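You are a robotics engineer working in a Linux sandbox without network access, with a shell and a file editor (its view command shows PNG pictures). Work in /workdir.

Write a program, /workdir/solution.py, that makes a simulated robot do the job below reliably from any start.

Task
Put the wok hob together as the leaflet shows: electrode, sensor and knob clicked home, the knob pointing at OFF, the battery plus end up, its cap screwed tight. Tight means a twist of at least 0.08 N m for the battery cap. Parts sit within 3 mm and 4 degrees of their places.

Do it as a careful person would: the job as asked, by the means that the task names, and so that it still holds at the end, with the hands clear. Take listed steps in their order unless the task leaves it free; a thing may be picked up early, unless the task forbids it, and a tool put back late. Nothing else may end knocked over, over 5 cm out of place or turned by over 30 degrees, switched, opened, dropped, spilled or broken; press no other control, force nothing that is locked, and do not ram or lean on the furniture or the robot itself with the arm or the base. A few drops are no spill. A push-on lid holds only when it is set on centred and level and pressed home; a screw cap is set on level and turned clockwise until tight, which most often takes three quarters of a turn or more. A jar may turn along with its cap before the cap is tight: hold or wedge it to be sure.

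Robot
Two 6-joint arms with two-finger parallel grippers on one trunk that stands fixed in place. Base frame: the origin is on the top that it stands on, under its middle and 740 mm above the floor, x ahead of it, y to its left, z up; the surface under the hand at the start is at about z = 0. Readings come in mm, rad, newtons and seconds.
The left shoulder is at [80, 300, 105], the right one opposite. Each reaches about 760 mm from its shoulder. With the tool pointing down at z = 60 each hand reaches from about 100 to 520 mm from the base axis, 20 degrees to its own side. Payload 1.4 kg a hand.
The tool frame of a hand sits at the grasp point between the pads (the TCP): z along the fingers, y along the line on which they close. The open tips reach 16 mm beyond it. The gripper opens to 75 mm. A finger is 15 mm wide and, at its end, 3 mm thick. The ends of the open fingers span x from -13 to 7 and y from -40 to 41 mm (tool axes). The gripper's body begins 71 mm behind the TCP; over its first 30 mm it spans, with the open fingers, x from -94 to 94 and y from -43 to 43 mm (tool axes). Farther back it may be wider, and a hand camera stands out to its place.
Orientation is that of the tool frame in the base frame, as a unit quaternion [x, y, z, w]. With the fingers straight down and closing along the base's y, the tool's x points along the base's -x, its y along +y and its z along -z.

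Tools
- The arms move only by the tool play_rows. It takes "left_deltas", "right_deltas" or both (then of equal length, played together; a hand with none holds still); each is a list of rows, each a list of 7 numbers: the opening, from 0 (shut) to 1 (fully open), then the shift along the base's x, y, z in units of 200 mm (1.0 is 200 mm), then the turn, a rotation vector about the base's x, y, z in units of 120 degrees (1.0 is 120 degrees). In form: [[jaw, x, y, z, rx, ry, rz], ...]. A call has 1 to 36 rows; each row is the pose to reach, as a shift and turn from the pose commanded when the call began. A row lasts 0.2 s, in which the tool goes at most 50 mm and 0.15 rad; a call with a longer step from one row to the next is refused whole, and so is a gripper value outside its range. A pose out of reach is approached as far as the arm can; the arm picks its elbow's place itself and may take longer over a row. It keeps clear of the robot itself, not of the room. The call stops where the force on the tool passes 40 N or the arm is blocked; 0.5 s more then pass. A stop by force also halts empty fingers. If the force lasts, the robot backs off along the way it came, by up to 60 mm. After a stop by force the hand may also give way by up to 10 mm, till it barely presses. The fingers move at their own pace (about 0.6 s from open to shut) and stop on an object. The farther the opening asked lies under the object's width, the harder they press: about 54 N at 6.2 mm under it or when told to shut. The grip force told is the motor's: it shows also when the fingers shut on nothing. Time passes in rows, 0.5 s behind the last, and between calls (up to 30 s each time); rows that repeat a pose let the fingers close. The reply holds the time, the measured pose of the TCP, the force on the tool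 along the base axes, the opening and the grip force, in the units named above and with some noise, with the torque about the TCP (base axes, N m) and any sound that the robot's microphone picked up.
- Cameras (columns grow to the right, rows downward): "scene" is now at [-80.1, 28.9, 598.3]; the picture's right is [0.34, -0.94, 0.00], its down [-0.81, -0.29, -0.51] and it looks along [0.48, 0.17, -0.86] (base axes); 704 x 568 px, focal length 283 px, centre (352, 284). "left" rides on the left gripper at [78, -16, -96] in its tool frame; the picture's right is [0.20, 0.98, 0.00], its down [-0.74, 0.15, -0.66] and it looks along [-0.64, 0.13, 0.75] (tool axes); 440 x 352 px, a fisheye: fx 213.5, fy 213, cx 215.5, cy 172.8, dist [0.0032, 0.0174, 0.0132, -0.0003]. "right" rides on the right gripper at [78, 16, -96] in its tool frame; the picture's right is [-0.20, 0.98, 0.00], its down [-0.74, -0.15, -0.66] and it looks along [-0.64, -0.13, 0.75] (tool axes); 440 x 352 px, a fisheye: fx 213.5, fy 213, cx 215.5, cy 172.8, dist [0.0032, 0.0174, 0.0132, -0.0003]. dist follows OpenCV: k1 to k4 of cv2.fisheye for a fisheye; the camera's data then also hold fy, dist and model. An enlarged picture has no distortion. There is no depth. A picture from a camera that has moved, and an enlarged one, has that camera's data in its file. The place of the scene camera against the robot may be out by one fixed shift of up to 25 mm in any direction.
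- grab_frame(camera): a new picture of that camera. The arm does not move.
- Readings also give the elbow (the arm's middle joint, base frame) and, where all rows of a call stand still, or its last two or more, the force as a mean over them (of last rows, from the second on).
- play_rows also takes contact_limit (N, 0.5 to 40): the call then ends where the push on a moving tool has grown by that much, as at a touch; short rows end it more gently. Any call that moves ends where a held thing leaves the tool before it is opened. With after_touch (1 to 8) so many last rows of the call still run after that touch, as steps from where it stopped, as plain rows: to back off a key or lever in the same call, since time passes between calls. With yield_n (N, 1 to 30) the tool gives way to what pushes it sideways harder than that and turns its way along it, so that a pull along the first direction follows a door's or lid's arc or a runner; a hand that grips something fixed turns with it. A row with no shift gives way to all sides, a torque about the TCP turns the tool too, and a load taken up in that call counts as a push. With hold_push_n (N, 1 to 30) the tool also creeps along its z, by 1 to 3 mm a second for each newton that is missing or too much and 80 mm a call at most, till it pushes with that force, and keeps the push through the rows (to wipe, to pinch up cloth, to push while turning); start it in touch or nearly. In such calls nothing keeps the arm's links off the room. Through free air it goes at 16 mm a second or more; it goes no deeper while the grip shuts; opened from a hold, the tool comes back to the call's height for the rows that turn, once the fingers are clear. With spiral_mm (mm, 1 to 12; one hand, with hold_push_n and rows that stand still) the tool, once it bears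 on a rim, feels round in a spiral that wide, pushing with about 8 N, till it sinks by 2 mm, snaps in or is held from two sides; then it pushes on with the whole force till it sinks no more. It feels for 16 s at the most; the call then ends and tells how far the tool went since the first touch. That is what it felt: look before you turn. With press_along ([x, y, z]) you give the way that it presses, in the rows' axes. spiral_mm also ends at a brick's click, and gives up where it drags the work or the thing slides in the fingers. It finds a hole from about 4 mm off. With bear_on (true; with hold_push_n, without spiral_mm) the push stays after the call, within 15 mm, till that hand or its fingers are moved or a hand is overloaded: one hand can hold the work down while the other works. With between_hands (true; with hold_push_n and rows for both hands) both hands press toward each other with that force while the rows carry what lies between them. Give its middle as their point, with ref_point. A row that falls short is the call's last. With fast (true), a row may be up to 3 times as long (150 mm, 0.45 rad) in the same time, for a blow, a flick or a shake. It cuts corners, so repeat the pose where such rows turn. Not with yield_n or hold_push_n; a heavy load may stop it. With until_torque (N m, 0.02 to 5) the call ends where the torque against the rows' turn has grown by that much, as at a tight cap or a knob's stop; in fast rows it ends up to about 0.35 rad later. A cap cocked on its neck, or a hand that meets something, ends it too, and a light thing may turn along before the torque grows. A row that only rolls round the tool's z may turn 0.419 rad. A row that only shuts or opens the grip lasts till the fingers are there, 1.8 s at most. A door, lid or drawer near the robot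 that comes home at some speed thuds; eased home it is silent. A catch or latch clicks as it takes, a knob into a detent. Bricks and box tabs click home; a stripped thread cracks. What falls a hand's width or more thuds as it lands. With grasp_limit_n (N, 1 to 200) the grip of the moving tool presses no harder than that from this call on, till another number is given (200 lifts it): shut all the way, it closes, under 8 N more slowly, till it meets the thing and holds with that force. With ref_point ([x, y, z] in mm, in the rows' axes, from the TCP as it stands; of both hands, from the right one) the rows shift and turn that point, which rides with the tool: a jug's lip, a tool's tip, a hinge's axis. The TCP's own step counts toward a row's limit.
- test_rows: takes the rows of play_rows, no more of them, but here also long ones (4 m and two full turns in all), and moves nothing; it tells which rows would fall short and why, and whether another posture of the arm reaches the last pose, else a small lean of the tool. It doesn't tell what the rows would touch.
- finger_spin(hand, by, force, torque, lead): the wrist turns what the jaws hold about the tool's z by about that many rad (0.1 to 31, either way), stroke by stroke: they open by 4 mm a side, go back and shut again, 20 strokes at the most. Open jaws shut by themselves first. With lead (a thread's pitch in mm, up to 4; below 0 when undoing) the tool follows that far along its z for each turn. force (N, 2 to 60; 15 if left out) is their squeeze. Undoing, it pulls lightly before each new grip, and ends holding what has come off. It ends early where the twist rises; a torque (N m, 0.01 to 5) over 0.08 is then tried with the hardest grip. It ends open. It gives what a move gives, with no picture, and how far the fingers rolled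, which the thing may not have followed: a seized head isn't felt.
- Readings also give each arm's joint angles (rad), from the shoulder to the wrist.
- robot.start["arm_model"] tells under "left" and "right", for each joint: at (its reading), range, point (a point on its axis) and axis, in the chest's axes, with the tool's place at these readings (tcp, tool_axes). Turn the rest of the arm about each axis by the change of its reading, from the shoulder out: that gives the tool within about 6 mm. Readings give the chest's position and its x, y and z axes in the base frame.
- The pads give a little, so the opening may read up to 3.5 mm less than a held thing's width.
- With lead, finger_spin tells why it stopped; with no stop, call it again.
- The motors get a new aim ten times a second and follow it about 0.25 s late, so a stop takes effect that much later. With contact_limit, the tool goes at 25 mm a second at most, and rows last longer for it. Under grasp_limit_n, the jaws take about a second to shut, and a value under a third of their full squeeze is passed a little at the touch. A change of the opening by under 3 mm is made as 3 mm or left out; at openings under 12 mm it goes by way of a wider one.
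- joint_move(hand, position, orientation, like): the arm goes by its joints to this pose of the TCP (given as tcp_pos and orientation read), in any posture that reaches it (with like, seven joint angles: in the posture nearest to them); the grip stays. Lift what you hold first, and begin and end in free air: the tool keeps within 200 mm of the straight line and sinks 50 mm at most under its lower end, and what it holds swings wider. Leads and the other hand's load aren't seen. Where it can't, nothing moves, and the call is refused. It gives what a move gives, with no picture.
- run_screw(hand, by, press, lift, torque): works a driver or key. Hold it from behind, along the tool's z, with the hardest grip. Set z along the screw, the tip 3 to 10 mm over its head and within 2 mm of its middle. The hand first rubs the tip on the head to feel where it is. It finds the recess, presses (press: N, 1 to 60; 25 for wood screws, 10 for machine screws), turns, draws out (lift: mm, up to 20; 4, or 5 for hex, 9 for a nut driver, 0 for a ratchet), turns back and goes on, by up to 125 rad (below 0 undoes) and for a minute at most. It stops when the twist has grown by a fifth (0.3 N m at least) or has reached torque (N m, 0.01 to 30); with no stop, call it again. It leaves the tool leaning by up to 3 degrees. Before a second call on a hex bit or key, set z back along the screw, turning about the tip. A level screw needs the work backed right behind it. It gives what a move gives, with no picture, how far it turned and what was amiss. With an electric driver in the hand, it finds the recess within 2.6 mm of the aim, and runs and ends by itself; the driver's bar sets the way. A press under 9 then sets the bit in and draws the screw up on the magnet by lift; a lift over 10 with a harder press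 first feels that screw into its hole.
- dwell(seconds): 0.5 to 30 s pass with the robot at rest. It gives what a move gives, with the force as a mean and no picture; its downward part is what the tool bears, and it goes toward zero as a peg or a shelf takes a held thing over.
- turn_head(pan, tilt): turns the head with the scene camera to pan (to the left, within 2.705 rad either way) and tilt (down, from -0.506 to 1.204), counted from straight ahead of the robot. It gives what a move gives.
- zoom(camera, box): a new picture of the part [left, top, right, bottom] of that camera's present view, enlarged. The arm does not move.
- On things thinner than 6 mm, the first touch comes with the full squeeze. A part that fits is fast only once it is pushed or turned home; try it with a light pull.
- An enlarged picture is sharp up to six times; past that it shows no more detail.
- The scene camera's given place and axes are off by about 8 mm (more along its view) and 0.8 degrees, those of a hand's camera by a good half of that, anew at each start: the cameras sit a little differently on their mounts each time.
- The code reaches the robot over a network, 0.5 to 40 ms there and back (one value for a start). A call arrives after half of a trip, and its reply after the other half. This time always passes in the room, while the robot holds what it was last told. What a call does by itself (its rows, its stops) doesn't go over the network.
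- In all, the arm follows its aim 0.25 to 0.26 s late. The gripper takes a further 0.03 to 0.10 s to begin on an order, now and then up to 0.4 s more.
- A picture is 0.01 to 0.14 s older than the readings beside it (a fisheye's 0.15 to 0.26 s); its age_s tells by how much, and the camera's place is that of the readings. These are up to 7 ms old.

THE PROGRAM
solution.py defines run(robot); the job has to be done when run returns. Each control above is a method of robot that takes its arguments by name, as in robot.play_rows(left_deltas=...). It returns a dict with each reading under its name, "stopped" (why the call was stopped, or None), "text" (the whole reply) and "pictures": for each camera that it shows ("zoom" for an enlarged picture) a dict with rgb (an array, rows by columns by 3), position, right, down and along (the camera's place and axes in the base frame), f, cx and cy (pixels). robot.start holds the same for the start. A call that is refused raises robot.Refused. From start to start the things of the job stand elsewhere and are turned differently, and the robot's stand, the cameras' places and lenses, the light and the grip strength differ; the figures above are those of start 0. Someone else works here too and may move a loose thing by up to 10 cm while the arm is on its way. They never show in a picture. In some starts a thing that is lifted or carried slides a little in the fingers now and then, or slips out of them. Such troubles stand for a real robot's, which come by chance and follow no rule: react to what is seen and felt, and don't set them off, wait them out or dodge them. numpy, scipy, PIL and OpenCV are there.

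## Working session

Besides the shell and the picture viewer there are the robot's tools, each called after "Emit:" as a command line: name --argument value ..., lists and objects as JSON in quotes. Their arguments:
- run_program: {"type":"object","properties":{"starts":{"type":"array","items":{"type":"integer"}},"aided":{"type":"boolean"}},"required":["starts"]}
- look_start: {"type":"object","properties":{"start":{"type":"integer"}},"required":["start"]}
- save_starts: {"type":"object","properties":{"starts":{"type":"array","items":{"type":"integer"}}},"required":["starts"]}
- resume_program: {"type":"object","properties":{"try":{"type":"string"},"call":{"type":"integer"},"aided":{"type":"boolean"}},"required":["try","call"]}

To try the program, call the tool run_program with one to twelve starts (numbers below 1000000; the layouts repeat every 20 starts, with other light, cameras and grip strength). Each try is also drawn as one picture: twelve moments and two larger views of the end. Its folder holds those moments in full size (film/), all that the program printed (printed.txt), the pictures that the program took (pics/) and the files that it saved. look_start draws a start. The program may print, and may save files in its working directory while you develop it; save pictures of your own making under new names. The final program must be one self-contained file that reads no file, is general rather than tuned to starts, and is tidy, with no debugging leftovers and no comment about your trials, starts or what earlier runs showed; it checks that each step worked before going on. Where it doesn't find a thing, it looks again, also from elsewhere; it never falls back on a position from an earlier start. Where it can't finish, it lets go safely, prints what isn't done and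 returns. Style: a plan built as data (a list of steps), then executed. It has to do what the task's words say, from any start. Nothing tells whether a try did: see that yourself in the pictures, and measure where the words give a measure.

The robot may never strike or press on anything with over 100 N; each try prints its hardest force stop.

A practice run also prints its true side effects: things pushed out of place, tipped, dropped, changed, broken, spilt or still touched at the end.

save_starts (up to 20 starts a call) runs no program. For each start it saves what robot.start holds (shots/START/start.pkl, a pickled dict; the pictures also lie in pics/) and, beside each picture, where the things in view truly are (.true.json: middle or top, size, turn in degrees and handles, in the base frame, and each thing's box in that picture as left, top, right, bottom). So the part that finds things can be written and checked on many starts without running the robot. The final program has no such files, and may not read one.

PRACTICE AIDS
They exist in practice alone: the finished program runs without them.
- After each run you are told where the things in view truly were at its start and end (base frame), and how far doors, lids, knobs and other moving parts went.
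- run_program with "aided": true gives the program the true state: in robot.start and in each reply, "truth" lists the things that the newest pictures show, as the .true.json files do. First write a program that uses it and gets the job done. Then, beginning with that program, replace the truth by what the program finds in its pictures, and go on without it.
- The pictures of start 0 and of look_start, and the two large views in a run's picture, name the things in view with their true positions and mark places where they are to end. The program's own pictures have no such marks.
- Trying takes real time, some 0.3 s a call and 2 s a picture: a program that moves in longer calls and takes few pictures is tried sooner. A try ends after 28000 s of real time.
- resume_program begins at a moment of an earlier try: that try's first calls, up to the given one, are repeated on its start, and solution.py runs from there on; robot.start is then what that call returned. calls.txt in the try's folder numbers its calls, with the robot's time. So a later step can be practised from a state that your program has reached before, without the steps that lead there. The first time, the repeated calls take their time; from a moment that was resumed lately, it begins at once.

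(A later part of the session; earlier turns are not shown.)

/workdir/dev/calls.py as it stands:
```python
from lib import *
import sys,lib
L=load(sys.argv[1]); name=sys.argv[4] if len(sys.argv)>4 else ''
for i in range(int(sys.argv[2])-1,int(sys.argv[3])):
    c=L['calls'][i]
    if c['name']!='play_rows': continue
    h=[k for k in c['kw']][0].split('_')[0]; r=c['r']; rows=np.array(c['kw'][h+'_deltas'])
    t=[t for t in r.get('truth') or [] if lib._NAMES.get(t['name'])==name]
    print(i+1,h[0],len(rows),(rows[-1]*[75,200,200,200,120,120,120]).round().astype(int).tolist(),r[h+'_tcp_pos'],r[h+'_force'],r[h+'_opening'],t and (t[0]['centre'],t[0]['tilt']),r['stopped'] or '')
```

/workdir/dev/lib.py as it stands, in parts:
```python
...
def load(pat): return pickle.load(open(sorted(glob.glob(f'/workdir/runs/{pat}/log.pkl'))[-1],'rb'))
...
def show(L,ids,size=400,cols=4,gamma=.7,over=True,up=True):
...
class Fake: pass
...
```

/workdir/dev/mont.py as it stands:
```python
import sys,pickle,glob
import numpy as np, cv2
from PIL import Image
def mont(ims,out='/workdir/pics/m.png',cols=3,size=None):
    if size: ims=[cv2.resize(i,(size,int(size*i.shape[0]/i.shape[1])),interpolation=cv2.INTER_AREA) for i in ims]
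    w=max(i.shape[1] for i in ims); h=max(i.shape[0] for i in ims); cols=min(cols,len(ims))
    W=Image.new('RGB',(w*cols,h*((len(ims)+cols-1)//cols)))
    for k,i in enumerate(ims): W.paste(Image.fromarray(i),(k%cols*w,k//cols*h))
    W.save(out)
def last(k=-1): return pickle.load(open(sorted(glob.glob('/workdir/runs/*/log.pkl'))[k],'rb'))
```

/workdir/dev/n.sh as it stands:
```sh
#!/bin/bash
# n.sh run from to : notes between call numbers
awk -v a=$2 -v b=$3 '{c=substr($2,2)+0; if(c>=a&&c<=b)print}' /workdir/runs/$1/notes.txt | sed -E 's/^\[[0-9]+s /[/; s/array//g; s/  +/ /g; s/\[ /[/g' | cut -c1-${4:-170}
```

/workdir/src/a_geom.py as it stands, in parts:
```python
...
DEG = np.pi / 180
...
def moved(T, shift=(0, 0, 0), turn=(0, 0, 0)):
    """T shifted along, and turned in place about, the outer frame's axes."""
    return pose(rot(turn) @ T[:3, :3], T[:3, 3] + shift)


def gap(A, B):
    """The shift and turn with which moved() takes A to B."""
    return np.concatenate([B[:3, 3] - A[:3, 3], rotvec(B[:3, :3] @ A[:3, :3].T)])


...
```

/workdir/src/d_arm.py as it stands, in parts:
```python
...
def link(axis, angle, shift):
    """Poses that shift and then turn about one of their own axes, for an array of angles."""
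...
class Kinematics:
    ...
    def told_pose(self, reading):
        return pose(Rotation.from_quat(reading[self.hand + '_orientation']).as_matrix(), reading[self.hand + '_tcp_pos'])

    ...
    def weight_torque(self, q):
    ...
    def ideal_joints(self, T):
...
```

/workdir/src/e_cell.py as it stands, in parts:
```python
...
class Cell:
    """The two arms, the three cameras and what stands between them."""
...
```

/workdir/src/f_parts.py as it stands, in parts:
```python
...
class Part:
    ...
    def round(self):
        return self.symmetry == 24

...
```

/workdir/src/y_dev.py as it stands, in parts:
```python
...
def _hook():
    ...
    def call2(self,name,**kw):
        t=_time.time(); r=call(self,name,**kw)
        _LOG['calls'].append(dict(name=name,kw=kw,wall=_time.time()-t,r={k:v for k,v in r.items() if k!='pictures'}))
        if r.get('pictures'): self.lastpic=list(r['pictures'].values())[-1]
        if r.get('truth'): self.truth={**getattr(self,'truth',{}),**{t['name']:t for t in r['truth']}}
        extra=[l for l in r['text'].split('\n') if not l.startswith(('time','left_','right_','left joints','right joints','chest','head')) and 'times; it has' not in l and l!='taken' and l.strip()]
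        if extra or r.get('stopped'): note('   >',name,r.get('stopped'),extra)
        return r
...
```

```bash
cd /workdir/dev; sed -i "s/and l!='taken'/and l!='taken' and 'stops so far' not in l/" ../src/y_dev.py; sed -i 's/| cut -c1/| grep -v "None ..stops so far" | cut -c1/' n.sh;  ./n.sh 017_start0 516 585 150 | grep -vE "measure .* 0\.[0-4][0-9] \["; echo; ./n.sh 017_start11 225 420 150 | grep -vE "measure .* 0\.[0-4][0-9] \[" | head -90
```

```text
[c516 v170] crown cover cost 1.65 [('L', 23, 42, 1.2, '')]
[c519 v172] measure crown cover [170, 171] 0.82 [0.84 0.95] [90, 39] x [0.16 0.03 -0.26] [-0.12 0.1 0. ] cam [0.18 -0.29 -0.54] hob [0. 1.]
[c519 v172] true (([-112., -204., 20.]), 170.0, 0, [12.0, 28.0]) [-111.85 -204.15 19.88]
[c522 v172] settle 3 [0.7 0.01 0.59] [0.08 0.04 0.02]
[c525 v172] settle 3 [0.55 0.14 0.59] [-0.01 -0.12 0.04]
[c526 v172] grip 41.00 54.00 [1.4, -1.1, 0.6]
[c529 v174] measure crown cover [172, 173] 0.87 [0.95 0.91] [77, 23] x [0.64 0.4 -0.23] [0.29 -0.31 -0.01] cam [0.48 -0.31 0.46] hob [0. 1.]
[c529 v174] true (([-115., -201., 44.]), 169.0, 1, [36.0, 53.0]) [-115.4 -201.33 44.19] 1.25
[c530 v174] > play_rows stopped in row 10 (left hand): the held thing left the tool; the commanded pose is now the measured one ['heard: thud', 'stopp
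[c538 v176] PUT crown cover False (([-82., -258., 20.]), 167.0, 0, [12.0, 28.0])
[c538 v176] TROUBLE the left arm was stopped: stopped in row 10 (left hand): the held thing left the tool; the commanded pose is now the measured one
[c538 v176] STATE
[c539 v177] HOB 0.98 [0.12 0.01 0. -0. -0. 0.01]
[c545 v183] found crown cover 0 1.07 [-82.29 -257.93 20.12] 0.06 true (([-82., -258., 20.]), 167.0, 0, [12.0, 28.0])
[c545 v183] crown cover cost 1.74 [('L', 23, 42, 1.2, '')]
[c548 v185] measure crown cover [183, 184] 0.90 [0.95 1. ] [81, 31] x [-0.13 0.1 0.03] [-0.14 0.06 0. ] cam [1.37 0.27 -0.07] hob [0. 1.]
[c548 v185] true (([-82., -258., 20.]), 167.0, 0, [12.0, 28.0]) [-82.43 -257.82 20.15]
[c551 v185] settle 3 [-0.19 0.01 -0.23] [0.13 0.22 0.05]
[c554 v185] settle 3 [0.33 0.49 0.38] [-0.1 0.06 -0.03]
[c555 v185] grip 40.90 54.30 [0.5, -1.3, 0.5]
[c558 v187] measure crown cover [185, 186] 0.90 [0.99 0.92] [76, 24] x [-0.37 -0.64 -0.15] [-0.32 0.29 0.01] cam [-0.48 -0.51 -0.38] hob [0. 1.]
[c558 v187] true (([-84., -255., 44.]), 167.0, 1, [36.0, 53.0]) [-84.19 -255.65 44.61] 1.18
[c560 v187] settle 1 [1.19 0.34 2.2 ] [-0.42 -0.73 -0. ]
[c562 v189] measure crown cover [187, 188] 0.89 [0.96 0.93] [76, 30] x [-0.98 0.17 0.1 ] [0.1 -0.04 -0. ] cam [-0.31 -0.48 -0.79] hob [0. 0.96]
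[c562 v189] true (([34., 0., 147.]), 165.0, 1, [139.0, 156.0]) [33.78 0.43 147.19] 0.99
[c565 v189] settle 3 [0.13 0.09 1.21] [-0.07 -0.08 0.2 ]
[c567 v191] measure crown cover [189, 190] 0.85 [0.94 0.86] [77, 29] x [-0.25 -0.05 0.02] [-0.01 0.04 0. ] cam [-0.17 -0.16 0.02] hob [0. 0.97]
[c567 v191] true (([35., 0., 142.]), 165.0, 0, [134.0, 150.0]) [35.62 0.45 141.81] 0.13
[c568 v191] h 7.31 6.70 [0.37 -0.12] [-0.05 -0.13 -0.03] [5.4, -2.5, 2.0]
[c569 v191] h 5.81 5.31 [0.78 -0.08] [-0.11 -0.2 -0. ] [2.0, 0.0, -0.3]
[c570 v191] h 4.31 4.71 [0.45 -0.76] [-0.06 -0.04 0. ] [2.2, -1.1, 0.5]
[c571 v191] h 2.81 2.76 [0.22 -0.56] [-0.05 -0.01 0.01] [3.9, -1.2, 1.9]
[c572 v191] h -0.19 0.74 [0.25 -0.31] [-0.04 -0.04 0.06] [0.8, -0.9, -0.4]
[c573 v191] h -3.19 -0.12 [-0.13 -0.27] [0.05 0.15 0.03] [1.5, -0.8, 1.9]
[c574 v191] h -6.19 -0.28 [-0.14 -0.17] [0.15 0.37 0.04] [2.6, -1.7, 5.2]
[c581 v193] PUT crown cover False (([36., 1., 133.]), 165.0, 0, [125.0, 141.0])
[c581 v193] STATE
[c582 v194] HOB 0.96 [0.12 0.01 0. -0. -0. 0. ]
[c585 v197] GONE crown [35.98 0.6 121.06] (([36., 1., 121.]), -54.0, 0, [110.0, 132.0])

[c226 v105] measure sensor [103, 104] 0.85 [0.93 0.82] [104, 51] x [-0.66 0.5 0.38] [0. 0.05 0. ] cam [0.45 -0.02 0.67] hob [0.91 0.89]
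[c226 v105] true (([-12., -44., 110.]), -66.0, 0, [91.0, 128.0]) [-12.15 -43.61 109.94] 0.12
[c234 v105] settle 8 [-0.94 0.84 0.83] [0.21 0.07 0.13]
[c235 v105] h 9.67 9.55 [-0.7 0.47] [0.01 0.01 0.18] [1.6, 1.1, 1.4]
[c236 v105] h 8.17 9.11 [-0.43 0.03] [-0.02 0.08 0.17] [-1.4, -2.2, 0.2]
[c237 v105] h 6.67 8.87 [-1.18 0.23] [-0.14 0.17 0.22] [0.4, -0.6, 0.7]
[c238 v105] h 5.17 8.66 [-1.07 -0.22] [-0.31 0.31 0.15] [1.3, 0.6, 0.2]
[c239 v105] h 3.67 8.19 [0.16 -0.86] [-0.37 0.24 -0.02] [-3.9, -3.2, 0.9]
[c240 v105] h 2.17 8.83 [0.38 -1.08] [-0.51 0.22 -0.05] [4.2, 2.0, 1.6]
[c241 v105] F 3 [0.15 -0.34 3.38 -0.41 0. -0.11] [0.3, 2.2, 1.4] [0.03, 0.06, 0.03]
[c242 v105] F 2 [-0.38 0.13 1.35 -0.12 0.16 0.14] [0.3, 1.9, 2.0] [-0.02, -0.01, 0.02]
[c243 v105] F 4 [0.07 -0.12 1.29 -0.07 0.28 0.01] [0.6, 1.6, 3.9] [0.01, 0.02, -0.04]
[c244 v105] F 6 [0.02 0.25 1.19 -0.05 0.05 0.03] [1.6, 1.5, 6.4] [0.03, 0.05, 0.0]
[c245 v105] F 8 [0.23 0.14 1.11 0.09 -0.15 -0.03] [1.1, 2.1, 8.3] [0.04, -0.01, -0.06]
[c246 v105] F 9 [-0.13 0.15 0.84 -0.05 0.06 0.12] [-1.5, -1.4, 7.5] [0.14, -0.06, -0.03]
[c247 v105] F 12 [0.06 -0.29 0.56 -0.01 0.1 0.02] [2.6, 3.7, 11.5] [0.09, 0.02, -0.09]
[c248 v105] F 15 [-0.81 -0. 0.07 -0.16 0.12 0.13] [0.0, 0.0, 14.8] [0.2, -0.05, -0.07]
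[c249 v105] F 18 [-1.42 0.43 -0.01 -0.06 0.14 0.08] [-1.8, -1.6, 18.6] [0.24, -0.2, -0.11]
[c250 v105] F 21 [-2.6 -0.59 -1.86 -0.36 0.47 0.1 ] [-0.9, 0.1, 21.7] [0.25, -0.08, -0.09]
[c251 v105] F 24 [-2.57 -1. -6.98 -0.52 0.64 0.16] [-0.7, -0.1, 22.5] [0.36, -0.18, -0.05]
[c252 v105] F 27 [-2. -1.06 -6.92 -0.55 0.65 0.1 ] [-0.8, -1.1, 27.9] [0.35, -0.15, -0.13]
[c253 v105] > play_rows stopped in row 5 (right hand): the arm was blocked (hand on something outside); the commanded pose is now the measured one ['s
[c260 v107] measure sensor [105, 106] 0.91 [0.94 0.98] [124, 42] x [0.21 -0.07 1.32] [-0.04 -0.06 -0. ] cam [-0.76 0.07 -0.95] hob [0.86 0.94]
[c260 v107] PUT sensor [0.22 1.32 0.07 0. ] (([-11., -44., 99.]), -66.0, 0, [80.0, 117.0])
[c260 v107] TROUBLE the right arm was stopped: stopped in row 5 (right hand): the arm was blocked (hand on something outside); the commanded pose is n
[c260 v107] STATE
[c261 v108] HOB 0.93 [0.02 -0.01 0. -0. -0. 0.01]
[c263 v110] sensor cost 1.26 [('L', 15, 13, 0.8, '')]
[c267 v112] measure sensor [110, 111] 0.82 [0.86 0.83] [151, 70] x [-0.12 -0.09 0.04] [0.04 0.23 -0. ] cam [0.52 0.28 0.06] hob [0.64 0.9 ]
[c267 v112] true (([-11., -44., 99.]), -66.0, 0, [80.0, 117.0]) [-10.71 -44.21 98.86]
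[c270 v112] settle 3 [-0.34 0.53 0.64] [-0.05 -0.27 0.01]
[c275 v112] settle 5 [-0.08 -0.03 0.48] [0.04 -0.16 -0.16]
[c276 v112] grip 11.70 53.20 [0.0, -0.6, -0.5]
[c277 v112] F 9 [0.16 0.15 0.45 0.23 -0.3 0.18] [0.1, 0.6, 7.0] [-0.02, 0.02, -0.01]
[c278 v112] F 12 [-0. 0.17 0.22 0.2 -0.28 0.02] [-2.2, 0.7, 10.1] [-0.03, 0.06, 0.04]
[c279 v112] F 15 [0.1 0.26 -0.82 0.18 -0.15 -0.11] [-0.5, -0.1, 12.7] [-0.01, 0.08, 0.0]
[c280 v112] F 18 [0.15 0.5 -0.88 0.17 -0.15 -0.06] [0.8, 0.8, 19.3] [0.03, 0.18, -0.02]
[c281 v112] F 21 [-0.48 -0.67 -1. 0.18 -0.36 -0.21] [0.5, -0.7, 20.2] [0.02, 0.23, -0.01]
[c282 v112] F 24 [-1.81 0.05 -2.56 0.22 -0.01 -0.25] [0.1, -0.2, 22.0] [0.01, 0.17, -0.01]
[c283 v112] F 27 [-2.6 -0.08 -5.1 0.46 0.36 -0.34] [1.3, 0.0, 24.8] [-0.05, 0.22, 0.03]
[c284 v112] F 30 [-2.68 0.03 -6.05 0.59 0.42 -0.28] [0.9, 0.3, 29.5] [-0.09, 0.22, 0.04]
[c285 v112] > play_rows None ['heard: snap', 'stops so far: 1']
[c285 v112] F 33 [-2.9 0. -6.29 0.58 0.44 -0.29] [1.1, 0.0, 32.8] [-0.06, 0.37, -0.07]
[c292 v114] measure sensor [112, 113] 0.79 [0.84 0.77] [146, 66] x [-0.09 0.04 0.16] [-0.08 0.03 0. ] cam [-0.3 -0.21 -0.15] hob [0.64 0.93]
[c292 v114] PUT sensor [0.1 0.16 0.08 0. ] (([-11., -44., 98.]), -77.0, 0, [79.0, 116.0])
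[c292 v114] STATE
[c293 v115] HOB 0.94 [0.01 -0.02 0. -0. -0. 0. ]
[c295 v117] burner head cost 1.16 [('L', 23, 32, 0.7, '')]
[c298 v119] measure burner head [117, 118] 0.69 [0.61 0.81] [207, 172] x [0.56 0.05 -0.22] [-0.03 -0.09 0. ] cam [0.99 0.95 -0.45] hob [0. 0.88]
[c298 v119] measure burner head [117, 118] 0.69 [0.61 0.81] [207, 172] x [1.59 0.62 0. ] [-0.02 -0.11 0. ] cam [1.07 0.9 -0.25] hob [0. 0.88]
[c298 v119] true (([92., -205., 32.]), -90.0, 0, [12.0, 52.0]) [92.1 -205.23 31.74]
[c302 v119] settle 4 [0.16 -0.46 0.59] [-0.1 -0.18 0.08]
[c304 v119] settle 2 [-0.55 -0.04 -0.69] [0.16 0.15 0.1 ]
[c305 v119] grip 30.70 53.00 [1.3, -0.6, 0.4]
[c308 v121] measure burner head [119, 120] 0.63 [0.51 0.82] [157, 130] x [0.2 -0.45 -0.92] [0.21 -0.5 -0. ] cam [-0.27 -0.83 1.85] hob [0. 0.95]
[c308 v121] measure burner head [119, 120] 0.57 [0.51 0.67] [158, 132] x [-1.41 0.78 -0.25] [6.57 6. 0.1 ] cam [-0.6 -0.71 0.93] hob [0. 0.95]
[c308 v121] measure burner head [119, 120] 0.61 [0.5 0.76] [158, 136] x [1.05 -1.84 -1.06] [-6.36 -6.57 0.07] cam [-0.62 -1.75 0.14] hob [0. 0.98]
[c308 v121] measure burner head [119, 120] 0.64 [0.51 0.84] [157, 130] x [0.7 -0.02 -0.54] [0.15 -0.49 -0. ] cam [-0.25 -0.8 1.89] hob [0. 0.95]
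[c308 v121] measure burner head [119, 120] 0.57 [0.5 0.69] [158, 132] x [-2.32 2.36 -1.41] [6.67 6.14 0.09] cam [-0.45 -0.58 1.23] hob [0. 0.88]
[c308 v121] measure burner head [119, 120] 0.63 [0.51 0.81] [158, 133] x [3.05 -2.6 0.64] [-6.86 -7.15 0.01] cam [-0.62 -0.78 0.48] hob [0. 0.98]
[c308 v121] true (([92., -205., 60.]), -90.0, 0, [39.0, 80.0]) [92.26 -204.83 58.68] 0.40
[c310 v121] settle 1 [0.78 -1.1 2.97] [0.25 -0.38 0.6 ]
[c312 v123] measure burner head [121, 122] 0.52 [0.5 0.58] [164, 139] x [-0.26 -1.06 0.48] [0.88 -0.36 0. ] cam [-0.75 -0.33 -0.18] hob [0.56 0.87]
[c312 v123] measure burner head [121, 122] 0.52 [0.5 0.58] [163, 138] x [-0.75 0.14 0.68] [0.95 -0.17 0. ] cam [-0.84 -0.32 -0.13] hob [0.53 0.86]
[c312 v123] measure burner head [121, 122] 0.59 [0.52 0.7 ] [161, 141] x [3.19 -1.12 0.07] [-3.14 -8.92 0.06] cam [-0.67 -0.26 -0.12] hob [0.35 0.89]
[c312 v123] true (([34., 0., 121.]), -62.0, 1, [100.0, 142.0]) [33.81 0.4 119.93] 0.59
[c320 v123] settle 8 [0.01 0.07 -0. ] [0.05 0. 0.09]
[c322 v125] measure burner head [123, 124] 0.51 [0.5 0.55] [160, 130] x [0.07 1.61 0.72] [0.87 -1.16 0. ] cam [1.24 0.29 0.12] hob [0.92 0.9 ]
[c322 v125] measure burner head [123, 124] 0.51 [0.5 0.55] [159, 130] x [0.23 0.4 0.3 ] [0.88 -1.17 0. ] cam [1.24 0.29 0.11] hob [0.92 0.9 ]
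[c322 v125] measure burner head [123, 124] 0.58 [0.5 0.7] [159, 133] x [3.52 -0.77 0.23] [-2.65 -9.57 0. ] cam [1.31 0.26 0.03] hob [0.9 0.91]
[c322 v125] true (([35., 1., 116.]), -62.0, 0, [96.0, 136.0]) [35.43 1.44 114.83] 0.06
[c323 v125] settle 1 [0.28 0.06 0.05] [-0. -0.09 -0.09]
[c325 v127] measure burner head [125, 126] 0.50 [0.52 0.52] [159, 131] x [0.23 0.75 0.94] [0.79 -1.39 -0. ] cam [0.58 0.15 0.26] hob [0.97 0.89]
[c325 v127] measure burner head [125, 126] 0.50 [0.51 0.51] [159, 133] x [-0.02 0.11 0.4 ] [0.81 -1.4 -0. ] cam [0.59 0.14 0.25] hob [0.97 0.89]
[c325 v127] measure burner head [125, 126] 0.56 [0.47 0.69] [159, 132] x [3.21 -1.08 0.32] [-2.74 -9.64 0.01] cam [0.66 0.12 0.19] hob [0.96 0.88]
[c325 v127] true (([35., 0., 116.]), -62.0, 0, [96.0, 136.0]) [35.29 0.53 115. ] 0.10
[c326 v127] h 13.50 14.91 [-0.14 0.18] [0.09 0.04 0.11] [2.3, 0.0, 0.3]
[c327 v127] h 12.00 13.94 [-0.67 0.22] [0.1 0.1 0.1] [1.3, -0.2, -0.9]
[c328 v127] h 10.50 11.44 [0.31 0.14] [0.08 -0.05 0.11] [1.2, 0.3, -1.2]
[c329 v127] h 9.00 11.53 [-0.29 0.55] [0.13 0.07 0.1 ] [1.0, -0.3, -0.5]
[c330 v127] h 7.50 10.27 [-0.39 0.91] [0.17 0.09 0.03] [0.9, 0.6, -2.0]
[c331 v127] h 6.00 9.38 [-0.33 0.31] [0.14 0.15 0.05] [1.6, -0.5, -0.5]
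[c332 v127] h 4.50 6.76 [0.42 -0.1 ] [-0.07 0.02 -0.04] [2.1, 0.1, -0.6]
[c333 v127] h 1.50 4.10 [-0.07 -0.39] [-0.08 0.11 -0. ] [1.0, 0.8, -1.5]
[c334 v127] h -1.50 2.06 [-0.97 -1.66] [-0.05 0.21 -0.24] [1.0, -1.1, 0.3]
[c335 v127] h -4.50 -1.00 [-0.03 0.48] [-0.03 0.19 -0.07] [1.4, -0.3, -0.2]
[c336 v127] h -7.50 -1.07 [-0.08 -0.06] [-0.03 0.17 -0.08] [1.8, 0.0, 1.8]
[c343 v129] PUT burner head False (([35., -1., 100.]), -62.0, 0, [80.0, 120.0])
[c343 v129] STATE
[c344 v130] HOB 0.81 [0.02 -0.03 0. -0. -0. 0. ]
```

```bash
cd /workdir/dev; cat > sh2.py <<'E'
from lib import *
import sys,lib
ims=[]; lib.mont=lambda i,cols: ims.extend(i)
size,cols=map(int,sys.argv[1:3])
for run,ids in zip(sys.argv[3::2],sys.argv[4::2]): show(load(run),eval(ids),size)
mont(ims,cols=cols)
E
python3 sh2.py 440 4 017_start0 '[191,192]' 017_start11 '[117,119,125,126,127,128]'
```

```text
(no output)
```

View /workdir/pics/m.png

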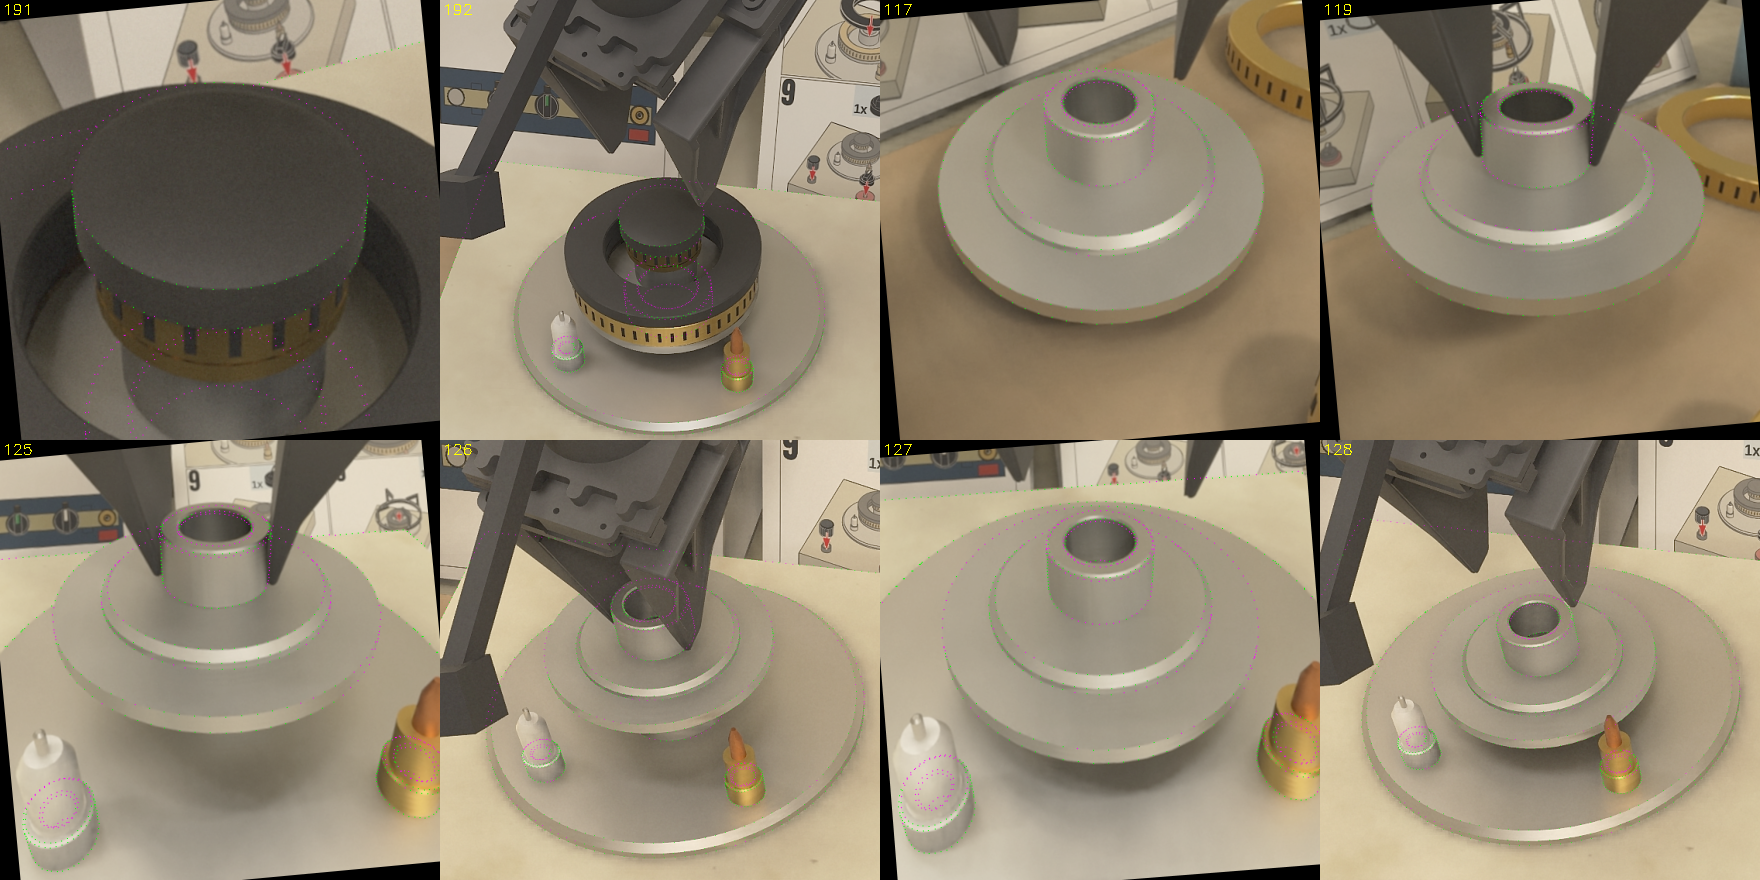

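```bash
cd /workdir/dev; for k in 7 10; do echo == $k; ./n.sh 017_start$k 380 9999 150| grep -E "cost|PUT|TROUBLE|SLID|STALL|GONE| > |found|squeeze|WIDE" | grep -v measure | head -$((k==7?62:24)); done; cat partfit.py | head -50
```

```text
== 7
[c391 v142] PUT crown cover [418.09 -125.13 0.38 0. ] (([-188., -354., 8.]), -162.0, 0, [0.0, 16.0])
[c391 v142] TROUBLE the fingers do not get down around the crown cover
[c395 v146] GONE electrode [-10.77 44.09 96.51] (([-11., 44., 97.]), 65.0, 0, [79.0, 114.0])
[c415 v165] found electrode 2 0.63 [-2.5 45.2 87.73] 0.17 true (([-11., 44., 97.]), 65.0, 0, [79.0, 114.0])
[c415 v165] squeeze left 12.40 -0.03 [0.06 0.35 0.19 -0.75 0.09 -0.97]
[c415 v165] squeeze right 12.40 0.01 [-0.82 0.51 0.39 -0.72 -0.07 -0.94]
[c415 v165] squeeze right 35 -3.07 [0. 0.98 -0.2 1. -0.54 0.02]
[c415 v165] TROUBLE no hold brings the electrode to its seat
[c437 v187] found electrode 2 0.65 [-11.71 43.98 96.43] 0.38 true (([-11., 44., 97.]), 65.0, 0, [79.0, 114.0])
[c440 v190] squeeze left 42 -0.14 [-0.17 0.43 -0.29 0.48 -0.47 -0.53]
[c440 v190] squeeze right 42 -0.18 [-0.31 0.14 0.39 -0.4 0.12 0.36]
[c440 v190] crown cover cost 14.77 [('L', 48, 42, 4.9, [-105.0, 0.0, 72.0]), ('L', 23, 42, 1.2, '')]
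[c449 v194] TROUBLE the crown cover is not where it was
[c472 v216] found crown cover 0 0.98 [-188. -354.29 7.99] 0.20 true (([-188., -354., 8.]), -162.0, 0, [0.0, 16.0])
[c472 v216] squeeze left 42 -0.29 [-0.68 0.23 -0.45 0.5 -0.41 -0.8 ]
[c472 v216] squeeze right 42 -0.34 [-0.01 -0.37 -0.47 0.74 -0.09 -0.21]
[c472 v216] crown cover cost 15.61 [('L', 47, 42, 5.7, [-105.0, 0.0, 72.0]), ('L', 23, 42, 1.2, '')]
[c491 v222] SLID [6.59 -0.99 -12.53] [1.43 1.43 -0.23]
[c510 v224] PUT crown cover False (([-187., -355., 8.]), -162.0, 0, [0.0, 16.0])
[c510 v224] TROUBLE the crown cover has slid too far in the fingers
[c514 v228] GONE electrode [-11.71 43.98 96.43] (([-11., 44., 97.]), 65.0, 0, [79.0, 114.0])
[c534 v247] found electrode 2 0.66 [-11.69 43.96 96.43] 0.24 true (([-11., 44., 97.]), 65.0, 0, [79.0, 114.0])
[c541 v254] found crown cover 0 0.98 [-187.18 -355.64 8. ] 0.18 true (([-187., -355., 8.]), -162.0, 0, [0.0, 16.0])
[c541 v254] squeeze left 42 -0.29 [-0.11 0.19 0.08 0.6 -0.4 -0.42]
[c541 v254] squeeze right 42 -0.14 [-0.7 -0.03 -0.39 0.28 0.4 -0.57]
[c541 v254] crown cover cost 14.59 [('R', -10, 42, 4.8, [-100.0, -175.0, 12.0]), ('R', 30, 42, 1.1, '')]
[c570 v264] PUT crown cover [220.81 -112.91 0.26 0. ] (([-100., -175., 20.]), 132.0, 0, [12.0, 28.0])
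[c573 v267] crown cover cost 1.78 [('R', 30, 42, 1.1, '')]
[c625 v281] PUT crown cover [0.96 -0.21 0.17 0. ] (([34., -1., 133.]), 103.0, 0, [125.0, 141.0])
[c628 v284] collar cost 2.79 [('L', 7, 47.4, 1.8, '')]
[c680 v296] PUT collar [0.56 0.44 0.26 0. ] (([-99., -75., 77.]), 65.0, 0, [72.0, 81.0])
[c683 v299] battery cost 1.64 [('R', 30, 14, 0.9, '')]
[c732 v309] PUT battery [0.77 -0.14 0.99 0. ] (([-101., 75., 67.]), 15.0, 0, [42.0, 93.0])
[c735 v312] knob cost 2.08 [('R', 30, 38, 1.1, '')]
[c793 v324] > play_rows None ['heard: snap']
[c800 v326] PUT knob [0.2 1.29 0.14 0.19] (([-100., -75., 95.]), -90.0, 0, [82.0, 109.0])
[c803 v329] battery cap cost 1.08 [('L', 7, 30, 0.6, '')]
[c807 v331] TROUBLE the battery cap is not where it was
[c814 v338] found battery cap 0 1.11 [-81.96 263.05 24.49] 0.21 true (([-82., 263., 25.]), -170.0, 0, [12.0, 37.0])
[c814 v338] battery cap cost 1.07 [('L', 7, 30, 0.6, '')]
[c845 v348] STALL [0.73 -0.69 11.49]
[c858 v350] STALL [0.16 -0.25 11.44]
[c870 v352] STALL [0.13 -0.84 11.44]
[c887 v354] STALL [-0.21 -0.73 11.49]
[c899 v356] STALL [0.18 -0.9 11.48]
[c914 v358] STALL [0.09 -0.75 11.36]
[c942 v360] PUT battery cap [190.59 -59.39 0.81 0. ] (([-81., 265., 25.]), -168.0, 0, [12.0, 37.0])
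[c942 v360] TROUBLE the battery cap does not go into its seat
[c945 v363] battery cap cost 1.13 [('L', 7, 30, 0.6, '')]
[c1079 v377] PUT battery cap [0.99 2.17 3.09 0. ] (([-100., 75., 85.]), -160.0, 0, [72.0, 97.0])
[c1082 v380] battery cap cost 1.23 [('L', 7, 30, 0.6, '')]
[c1103 v386] PUT battery cap [0.43 0.76 0.94 0. ] (([-100., 75., 85.]), -160.0, 0, [72.0, 97.0])
[c1106 v389] wok stand cost 1.52 [('L', 30, 6.3, 0.7, '')]
[c1159 v401] PUT wok stand [1. -0.17 0.11 -0.09] (([36., 0., 109.]), -90.0, 0, [72.0, 146.0])
== 10
[c397 v138] PUT ring cover [1.18 -0.11 0.08 0. ] (([37., -1., 113.]), 72.0, 0, [106.0, 120.0])
[c400 v141] crown cost 1.67 [('L', 38, 38, 0.7, '')]
[c469 v155] PUT crown [0.5 -0.18 0.11 0. ] (([36., 0., 121.]), 155.0, 0, [110.0, 132.0])
[c472 v158] squeeze left 42 0.25 [-0.5 0.15 0.14 0.97 -0.94 -0.86]
[c472 v158] squeeze right 42 -0.09 [0.01 -0.07 -0.08 0.08 0.06 0.38]
[c472 v158] crown cover cost 13.00 [('L', 51, 42, 2.5, [-200.0, -225.0, 0.0]), ('L', 30, 42, 1.1, '')]
[c482 v162] TROUBLE the crown cover is not where it was
[c486 v166] GONE electrode [-10.71 44.22 96.43] (([-11., 44., 97.]), 81.0, 0, [79.0, 114.0])
[c506 v185] found electrode 2 0.68 [-2.64 45.39 87.68] 0.45 true (([-11., 44., 97.]), 81.0, 0, [79.0, 114.0])
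[c506 v185] squeeze left 12.40 0.45 [-0.69 0.58 -0.95 0.48 -0.11 -0.9 ]
[c506 v185] squeeze left 35 -3.11 [0.39 1. -0.09 1. 0.31 -0.13]
[c506 v185] squeeze right 12.40 0.13 [-0.62 0.94 -0.25 -0.26 -0.43 -0.15]
[c506 v185] squeeze right 35 -3.14 [0.19 -1. -0.29 -1. 0.09 -0.03]
[c506 v185] TROUBLE no hold brings the electrode to its seat
[c528 v207] found electrode 2 0.68 [-2.65 45.39 87.68] 0.49 true (([-11., 44., 97.]), 81.0, 0, [79.0, 114.0])
[c528 v207] electrode cost 6.26 [('R', -30, 12.4, 1.2, '')]
[c531 v209] TROUBLE the electrode is not where it was
[c554 v231] found electrode 2 0.71 [-2.64 45.38 87.68] 0.48 true (([-11., 44., 97.]), 81.0, 0, [79.0, 114.0])
[c554 v231] electrode cost 10.32 [('R', -30, 12.4, 1.2, '')]
[c557 v233] TROUBLE the electrode is not where it was
[c580 v255] found electrode 2 0.65 [-2.62 45.37 87.68] 0.43 true (([-11., 44., 97.]), 81.0, 0, [79.0, 114.0])
[c580 v255] squeeze left 12.40 0.05 [0.09 0.72 -0.22 0.29 0.46 -0.01]
[c580 v255] squeeze left 35 -3.13 [-0.12 1. 0.64 1. -0.36 -0.03]
[c580 v255] squeeze right 12.40 0.04 [0.21 0.78 -0.85 0.99 0.62 -0.75]
from lib import *
from hobfit import shapefit
import sys
Ls={'006':load('006*'),'007':load('007*')}
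def truth(L):
    tr={t['name']:t for t in L['start']['truth']}
    for c in L['calls']:
        for t in c['r'].get('truth') or []: tr[t['name']]=t
    return tr
def G(g): return type('G',(),g)
def electrode(g):
    g=G(g); return [Lathe([(0,0),(g.sr-g.c,0),(g.sr,g.c),(g.sr,g.sl),(g.r,g.sl),(g.r,g.z1),(g.r2,g.z2),(g.pr,g.z2),(g.pr,g.h-1),(.5,g.h),(0,g.h)],'white')]
def sensor(g):
    g=G(g); return [Lathe([(0,0),(g.sr-g.c,0),(g.sr,g.c),(g.sr,g.sl),(g.r,g.sl),(g.r,g.z1),(g.pr,g.z1),(g.pr,g.z2),(g.tr,g.h),(0,g.h)],'white')]
def battery(g):
    g=G(g); return [Lathe([(0,0),(g.r,0),(g.r,g.z0),(g.r,g.z1),(g.r,g.z2),(g.nr,g.z2),(g.nr,g.h),(0,g.h)],'white')]
def head(g):
    g=G(g); return [Lathe([(0,0),(g.sr-1.2,0),(g.sr,1.2),(g.sr,g.z0),(g.r,g.z0),(g.r,g.z1),(g.r2,g.z1),(g.r2,g.z2-g.c2),(g.r2-g.c3,g.z2),(g.to,g.z2),(g.to,g.h-g.c4),(g.to-g.c4,g.h),(g.ti+g.c5,g.h),(g.ti,g.h-g.c5),(g.ti,g.zf),(0,g.zf)],'white')]
def ring(g):
    g=G(g); return [Lathe([(g.ri,0),(g.r,0),(g.r,g.h-g.c),(g.r-g.c,g.h),(g.ri+g.c2,g.h),(g.ri,g.h-g.c2)],'white')]
def cover(g):
    g=G(g); return [Lathe([(g.ri,0),(g.sr-1,0),(g.sr,1),(g.sr,g.z0),(g.r,g.z0),(g.r,g.z1),(g.r2,g.h),(g.ri+g.c,g.h),(g.ri,g.h-g.c)],'white')]
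def crown(g):
    g=G(g); return [Lathe([(0,0),(g.sr-g.c,0),(g.sr,g.c),(g.sr,g.z0),(g.r,g.z0),(g.r,g.h-g.c2),(g.r-g.c2,g.h),(g.ri+g.c3,g.h),(g.ri,g.h-g.c3),(g.ri,g.zf),(0,g.zf)],'white')]
def lid(g):
    g=G(g); return [Lathe([(0,0),(g.sr-1,0),(g.sr,1),(g.sr,g.z0),(g.r,g.z0),(g.r,g.z1),(0,g.h)],'white')]
def collar(g):
    g=G(g); return [Lathe([(g.ri,0),(g.r,0),(g.r,g.z1),(g.r2,g.h),(g.ri+g.c,g.h),(g.ri,g.h-g.c)],'white')]
def knob(g):
    g=G(g); return [Lathe([(0,0),(g.r,0),(g.r,g.z1),(g.r2,g.z2),(0,g.z2)],'white'),box((-g.l,g.l),(-g.w,g.w),(g.z2,g.h),'')]
def cap(g):
    g=G(g); return [Lathe([(0,0),(g.r,0),(g.r,g.z1),(g.r2,g.h),(0,g.h)],'white')]
P={'spark electrode':(electrode,dict(sr=3.2,c=1,sl=9,r=6,z1=25,r2=3.5,z2=29,pr=1,h=35)),
'flame sensor':(sensor,dict(sr=4.2,c=1,sl=9,r=6.5,z1=22,pr=3,z2=31,tr=1,h=37)),
'hob battery':(battery,dict(r=7,z0=36,z1=47,z2=49,nr=2.7,h=50.5)),
'burner head':(head,dict(sr=15,z0=14,r=48,z1=19,r2=34.5,z2=24,c2=2,c3=2,to=16,h=40,c4=.8,ti=10.5,c5=.8,zf=24)),
'flame ring':(ring,dict(ri=35.5,r=48,h=14,c=1,c2=1)),
'ring cover':(cover,dict(ri=30,sr=34.5,z0=7,r=50,z1=13.6,r2=49.3,h=14.3,c=.7)),
'inner flame crown':(crown,dict(sr=10,c=1,z0=10,r=19,h=22,c2=1,ri=12,c3=1,zf=14)),
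'inner flame cover':(lid,dict(sr=11.5,z0=6,r=21,z1=13.5,h=16)),
'knob collar':(collar,dict(ri=4.5,r=23,z1=7,r2=21,h=9,c=1)),
'hob knob':(knob,dict(r=19,z1=14,r2=17,z2=16,l=17,w=5,h=27)),
'battery cap':(cap,dict(r=15,z1=23.5,r2=13.5,h=25))}
if __name__=='__main__':
  ims=[]
  for n in sys.argv[1:]:
    n=[k for k in P if n in k][0]; make,g=P[n]; V=[]
    for L in Ls.values():
        tr=truth(L); W=np.array([372,tr['flame ring']['centre'][1]+338,0.]); t=tr[n]
        vs=[getview(L,i) for i,v in enumerate(L['views']) if v['tag']==n]
```

```bash
cd /workdir/dev; cat > q6.py <<'E'
from lib import *
D={}
for k in (0,2,4,7,10,11,12,13,15):
    L=load(f'017_start{k}'); r=Fake(); r.start=L['start']; c=Cell(r); out={'left':[],'right':[]}
    for n,k_ in enumerate(L['calls']):
        if k_['name']!='play_rows': continue
        h=list(k_['kw'])[0].split('_')[0]; a=c.arms[h]; rows=np.array(k_['kw'][h+'_deltas']); c.link.reading=k_['r']
        before=a.ideal_joints(a.aim)
        a.aim=moved(a.aim,rows[-1,1:4]*200,rows[-1,4:]*120*DEG)
        if k_['r']['stopped']: a.aim=a.told_pose(k_['r'])
        q=a.q; out[h].append((n,len(rows),q,a.ideal_joints(a.aim)-q,a.weight_torque(q),gap(a.told_pose(k_['r']),a.aim)[:3],'out of reach' in k_['r']['text'],a.opening,k_['r'][h+'_grasp_force']))
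    for h,o in out.items():
        D[k,h]=o
        first_oor=min([x[0] for x in o if x[6]]+[9999])
        s=[x for x in o if x[1]>=8 and x[8]<5 and x[0]<first_oor]
        B=np.array([x[3] for x in s])/DEG; T=np.array([x[4] for x in s]); G=np.array([x[5] for x in s])
        fit=[np.polyfit(T[:,j],B[:,j],1) if j else (0,B[:,0].mean()) for j in range(6)]
        res=np.array([B[:,j]-np.polyval(fit[j],T[:,j]) for j in range(6)])
        print(k,h[0],len(s),first_oor,'mean',B.mean(0).round(1),'slope',np.array(fit)[1:4,0],'res',res.std(1).round(1),'mm',G.mean(0).round(),np.abs(G).max(0).round())
pickle.dump(D,open('bias.pkl','wb'))
for x in D[15,'left']:
    if 600<x[0]<700 and (x[1]>5 or x[6]): print(x[0]+1,x[1],x[5],x[6])
E
python3 q6.py
```

```text
0 l 225 9999 mean [-0.1  0.3 -0.4  0.1 -0.   0.1] slope [ 0.08 -0.24 -0.43] res [0.3 0.3 0.7 0.5 0.3 0.3] mm [0. 1. 1.] [6. 5. 7.]
0 r 186 9999 mean [-0.1 -0.2  0.1  0.1 -0.1  0.3] slope [ 0.04 -0.17 -0.27] res [0.5 0.3 0.5 0.4 0.3 0.3] mm [-2. -1.  1.] [7. 5. 7.]
2 l 21 9999 mean [-0.   0.1  0.1 -0.1  0.  -0. ] slope [ 0.06 -0.   -0.14] res [0.3 0.3 0.4 0.3 0.2 0.3] mm [-1. -0. -0.] [2. 2. 4.]
2 r 18 9999 mean [-0.1 -0.   0.1  0.  -0.1  0.1] slope [ 0.04 -0.04 -0.07] res [0.4 0.3 0.3 0.3 0.3 0.2] mm [-1. -0. -0.] [3. 2. 3.]
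4 l 23 9999 mean [-0.   0.2 -0.1 -0.1 -0.1  0.1] slope [ 0.07 -0.05 -0.24] res [0.1 0.2 0.4 0.3 0.2 0.3] mm [ 0. -1. -1.] [2. 3. 6.]
4 r 12 9999 mean [ 0.1  0.1 -0.1  0.1  0.   0.2] slope [ 0.08  0.15 -0.45] res [0.2 0.2 0.5 0.4 0.4 0.3] mm [-1.  0. -0.] [2. 3. 3.]
7 l 22 9999 mean [ 0.   0.2 -0.2  0.   0.   0. ] slope [ 0.07 -0.87  0.05] res [0.1 0.3 0.4 0.4 0.2 0.3] mm [-0. -0. -0.] [2. 2. 3.]
7 r 21 9999 mean [ 0.1  0.   0.1 -0.1  0.1  0.1] slope [ 0.04  0.17 -0.16] res [0.2 0.3 0.4 0.3 0.3 0.3] mm [-0.  0. -0.] [2. 3. 4.]
10 l 15 9999 mean [-0.1  0.1 -0.1  0.  -0.1 -0. ] slope [ 0.07 -0.13 -0.38] res [0.2 0.2 0.4 0.3 0.2 0.3] mm [-0.  0. -0.] [1. 2. 4.]
10 r 23 9999 mean [-0.1  0.1 -0.1  0.  -0.2  0.1] slope [ 0.06  0.17 -0.11] res [0.3 0.2 0.4 0.4 0.4 0.2] mm [-0.  0. -0.] [2. 2. 4.]
11 l 244 9999 mean [ 0.5  0.1 -0.7  0.4  0.3  0.4] slope [ 0.05 -0.27 -0.64] res [0.4 0.3 0.6 0.4 0.6 0.3] mm [ 0. -2.  3.] [5. 5. 7.]
11 r 189 9999 mean [ 2.5  0.2 -4.2  1.6  2.6 -1. ] slope [ 0.35  2.03 -3.13] res [1.2 1.  3.5 2.6 0.9 1.9] mm [ 0.  5. 17.] [ 5.  9. 25.]
12 l 19 547 mean [-0.1  0.2 -0.  -0.2 -0.1 -0.1] slope [ 0.05  0.34 -0.35] res [0.2 0.2 0.3 0.3 0.2 0.2] mm [ 1. -0. -1.] [2. 3. 3.]
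12 r 8 9999 mean [-0.   0.1 -0.  -0.1 -0.1  0.1] slope [ 0.04  0.38 -0.1 ] res [0.2 0.3 0.2 0.3 0.3 0.2] mm [0. 0. 0.] [1. 2. 2.]
13 l 22 9999 mean [ 0.   0.1  0.1 -0.3  0.   0. ] slope [ 0.05 -0.67 -0.13] res [0.2 0.3 0.4 0.4 0.3 0.2] mm [-1. -0. -1.] [3. 3. 5.]
13 r 17 9999 mean [ 0.1  0.1  0.  -0.1  0.4  0.1] slope [ 0.06 -0.07  0.03] res [0.3 0.2 0.3 0.3 0.3 0.3] mm [-1. -0. -0.] [3. 2. 4.]
15 l 15 608 mean [-0.   0.1 -0.1 -0.1 -0.1 -0. ] slope [ 0.05  0.38 -0.24] res [0.2 0.2 0.3 0.1 0.3 0.2] mm [ 0. -0. -0.] [2. 2. 3.]
15 r 20 9999 mean [ 0.   0.1 -0.  -0.1 -0.1  0. ] slope [ 0.07 -0.12 -0.25] res [0.4 0.3 0.4 0.3 0.4 0.3] mm [-0.  0. -0.] [2. 4. 5.]
603 15 [ 0.38 -0.44 -1.67] False
609 1 [ -9.77   3.46 -16.21] True
610 2 [-10.01   3.52 -30.06] True
611 1 [-11.29   4.16 -35.83] True
612 1 [-12.68   4.89 -41.58] True
620 25 [ -8.9    0.92 -29.86] False
624 25 [ -6.19  -2.51 -31.39] False
643 6 [ -5.32  -2.67 -16.17] False
646 23 [ -3.68   0.24 -25.45] False
656 22 [ -5.87  -4.24 -22.95] False
672 9 [ -7.51   1.94 -25.98] False
692 6 [ -6.76  -2.35 -25.12] False
695 19 [ -4.63   1.3  -26.56] False
```

```bash
cd /workdir/dev; python3 calls.py 017_start11 250 259 sensor; python3 - <<'E'
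from lib import *
L=load('017_start11'); print(L['calls'][252]['r']['text']); print(L['calls'][252]['r'].keys())
E
grep -l test_rows ../runs/*/solution.py | head -3; grep -h -m4 -A1 "short\|reach" ../runs/00[13]*/printed.txt | cut -c1-400 | head -12; ./n.sh 017_start12 535 565 200 | grep -v "measure"
```

```text
250 r 5 [0, -9, -13, -18, -4, 2, 0] [369.3, 169.8, 88.3] [-0.9, 0.1, 21.7] 11.7 ([361.0, 186.0, 98.0], 0) 
251 r 5 [0, -10, -14, -18, -4, 2, 0] [369.3, 169.1, 82.3] [-0.7, -0.1, 22.5] 11.7 ([361.0, 186.0, 98.0], 0) 
252 r 5 [0, -11, -15, -20, -4, 2, 0] [369.7, 168.9, 81.3] [-0.8, -1.1, 27.9] 11.7 ([361.0, 186.0, 98.0], 0) 
253 r 5 [0, -10, -15, -13, -4, 2, 0] [370.4, 173.5, 97.8] [-3.9, -3.5, 1.1] 11.7 ([361.0, 186.0, 99.0], 1) stopped in row 5 (right hand): the arm was blocked (hand on something outside); the commanded pose is now the measured one
254 r 1 [0, -1, -2, -8, -1, 1, 0] [371.1, 172.9, 97.4] [-2.8, -1.6, 1.6] 11.7 ([361.0, 186.0, 99.0], 0) 
255 r 1 [0, 2, 2, 8, 0, -1, 0] [371.7, 173.0, 98.3] [-2.7, -2.5, 1.2] 11.7 ([361.0, 186.0, 99.0], 0) 
256 r 2 [25, 0, 0, 0, 0, 0, 0] [370.4, 169.4, 89.1] [-2.9, -2.0, 0.1] 24.7 ([361.0, 186.0, 99.0], 0) 
257 r 2 [25, 0, 0, 15, 0, 0, 0] [368.5, 167.4, 92.5] [-1.6, -2.2, -1.5] 24.7 ([361.0, 186.0, 99.0], 0) 
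258 r 3 [25, 0, 0, 19, 0, 0, 0] [368.9, 167.1, 109.3] [0.4, -0.7, -1.0] 24.7 ([361.0, 186.0, 99.0], 0) 
time: 288.9
left_tcp_pos: [348.9, 375.8, 388.4]
left_orientation: [-0.092, 0.764, 0.079, 0.633]
left_force: [-0.1, 0.8, -0.1]
left_mean force: [0.04, 0.69, -0.12]
left_ft_torque: [0.03, -0.03, 0.0]
left_opening: 24.2
left_grasp_force: 0.0
left_joint angles: [-0.267, -0.602, 0.0, 1.759, 0.6, 1.55, -0.009]
left_elbow: [-65.0, 266.0, 322.9]
right_tcp_pos: [370.4, 173.5, 97.8]
right_orientation: [0.658, -0.499, -0.454, -0.336]
right_force: [-3.9, -3.5, 1.1]
right_mean force: [0.04, 0.74, 31.02]
right_ft_torque: [0.08, -0.01, 0.04]
right_opening: 11.7
right_grasp_force: 53.1
right_joint angles: [0.771, 0.686, 0.0, 1.377, 0.202, 0.604, -0.59]
right_elbow: [194.1, -169.8, 309.0]
right joints allow a turn about the tool's z of: [2.618, -1.396]
chest position: [0.1, -0.2, 104.9]
chest axes: [[1.0, 0.0, 0.0], [0.0, 1.0, 0.0], [0.0, 0.0, 1.0]]
head pan, tilt: [0.148, 0.998]
stops so far: 1
stopped in row 5 (right hand): the arm was blocked (hand on something outside); the commanded pose is now the measured one
dict_keys(['stopped', 'text', 'time', 'left_tcp_pos', 'left_orientation', 'left_force', 'left_mean force', 'left_ft_torque', 'left_opening', 'left_grasp_force', 'left_joint angles', 'left_elbow', 'right_tcp_pos', 'right_orientation', 'right_force', 'right_mean force', 'right_ft_torque', 'right_opening', 'right_grasp_force', 'right_joint angles', 'right_elbow', "right joints allow a turn about the tool's z of", 'chest position', 'chest axes', 'head pan, tilt', 'stops so far', 'stopped in row 5 (right hand)', 'truth'])
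../runs/010_start12/solution.py
[c538 v184] PUT battery [0.86 -0.16 0.94 0. ] (([-99., 75., 67.]), -83.0, 0, [42.0, 93.0])
[c538 v184] STATE
[c539 v185] HOB 0.93 [0.08 0.03 0. -0. -0. -0. ]
[c541 v187] knob cost 1.90 [('L', 7, 38, 1.0, '')]
[c544 v189] true (([-166., 216., 21.]), -94.0, 32, [-1.0, 43.0]) [-166.08 215.45 21.78]
[c547 v189] settle 3 [0.02 -0.25 -0.5 ] [-0.02 0.12 -0.09]
[c548 v189] > play_rows None ["left hand out of reach, approached as far as the arm can: row 2 (row 2: the arm would meet the robot's body; short by 10.0 mm and 0.0 rad)"]
[c549 v189] > play_rows None ["left hand out of reach, approached as far as the arm can: row 1 (row 1: the arm would meet the robot's body; short by 5.0 mm and 0.0 rad)"]
[c550 v189] > play_rows None ["left hand out of reach, approached as far as the arm can: row 1 (row 1: the arm would meet the robot's body; short by 6.0 mm and 0.0 rad)"]
[c550 v189] settle 3 [0.12 -0.68 -9.51] [0.02 0.08 0.09]
[c556 v191] PUT knob [298.17 -72.66 32.38 -5.45] (([-166., 216., 21.]), -94.0, 32, [-1.0, 43.0])
[c556 v191] TROUBLE the fingers do not get down around the knob
[c556 v191] STATE
[c557 v192] HOB 0.94 [0.09 0.04 0. -0. -0. -0. ]
[c559 v194] knob cost 1.98 [('L', 7, 38, 1.0, '')]
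[c562 v196] true (([-166., 216., 21.]), -94.0, 32, [-1.0, 43.0]) [-165.62 215.55 22.12]
```

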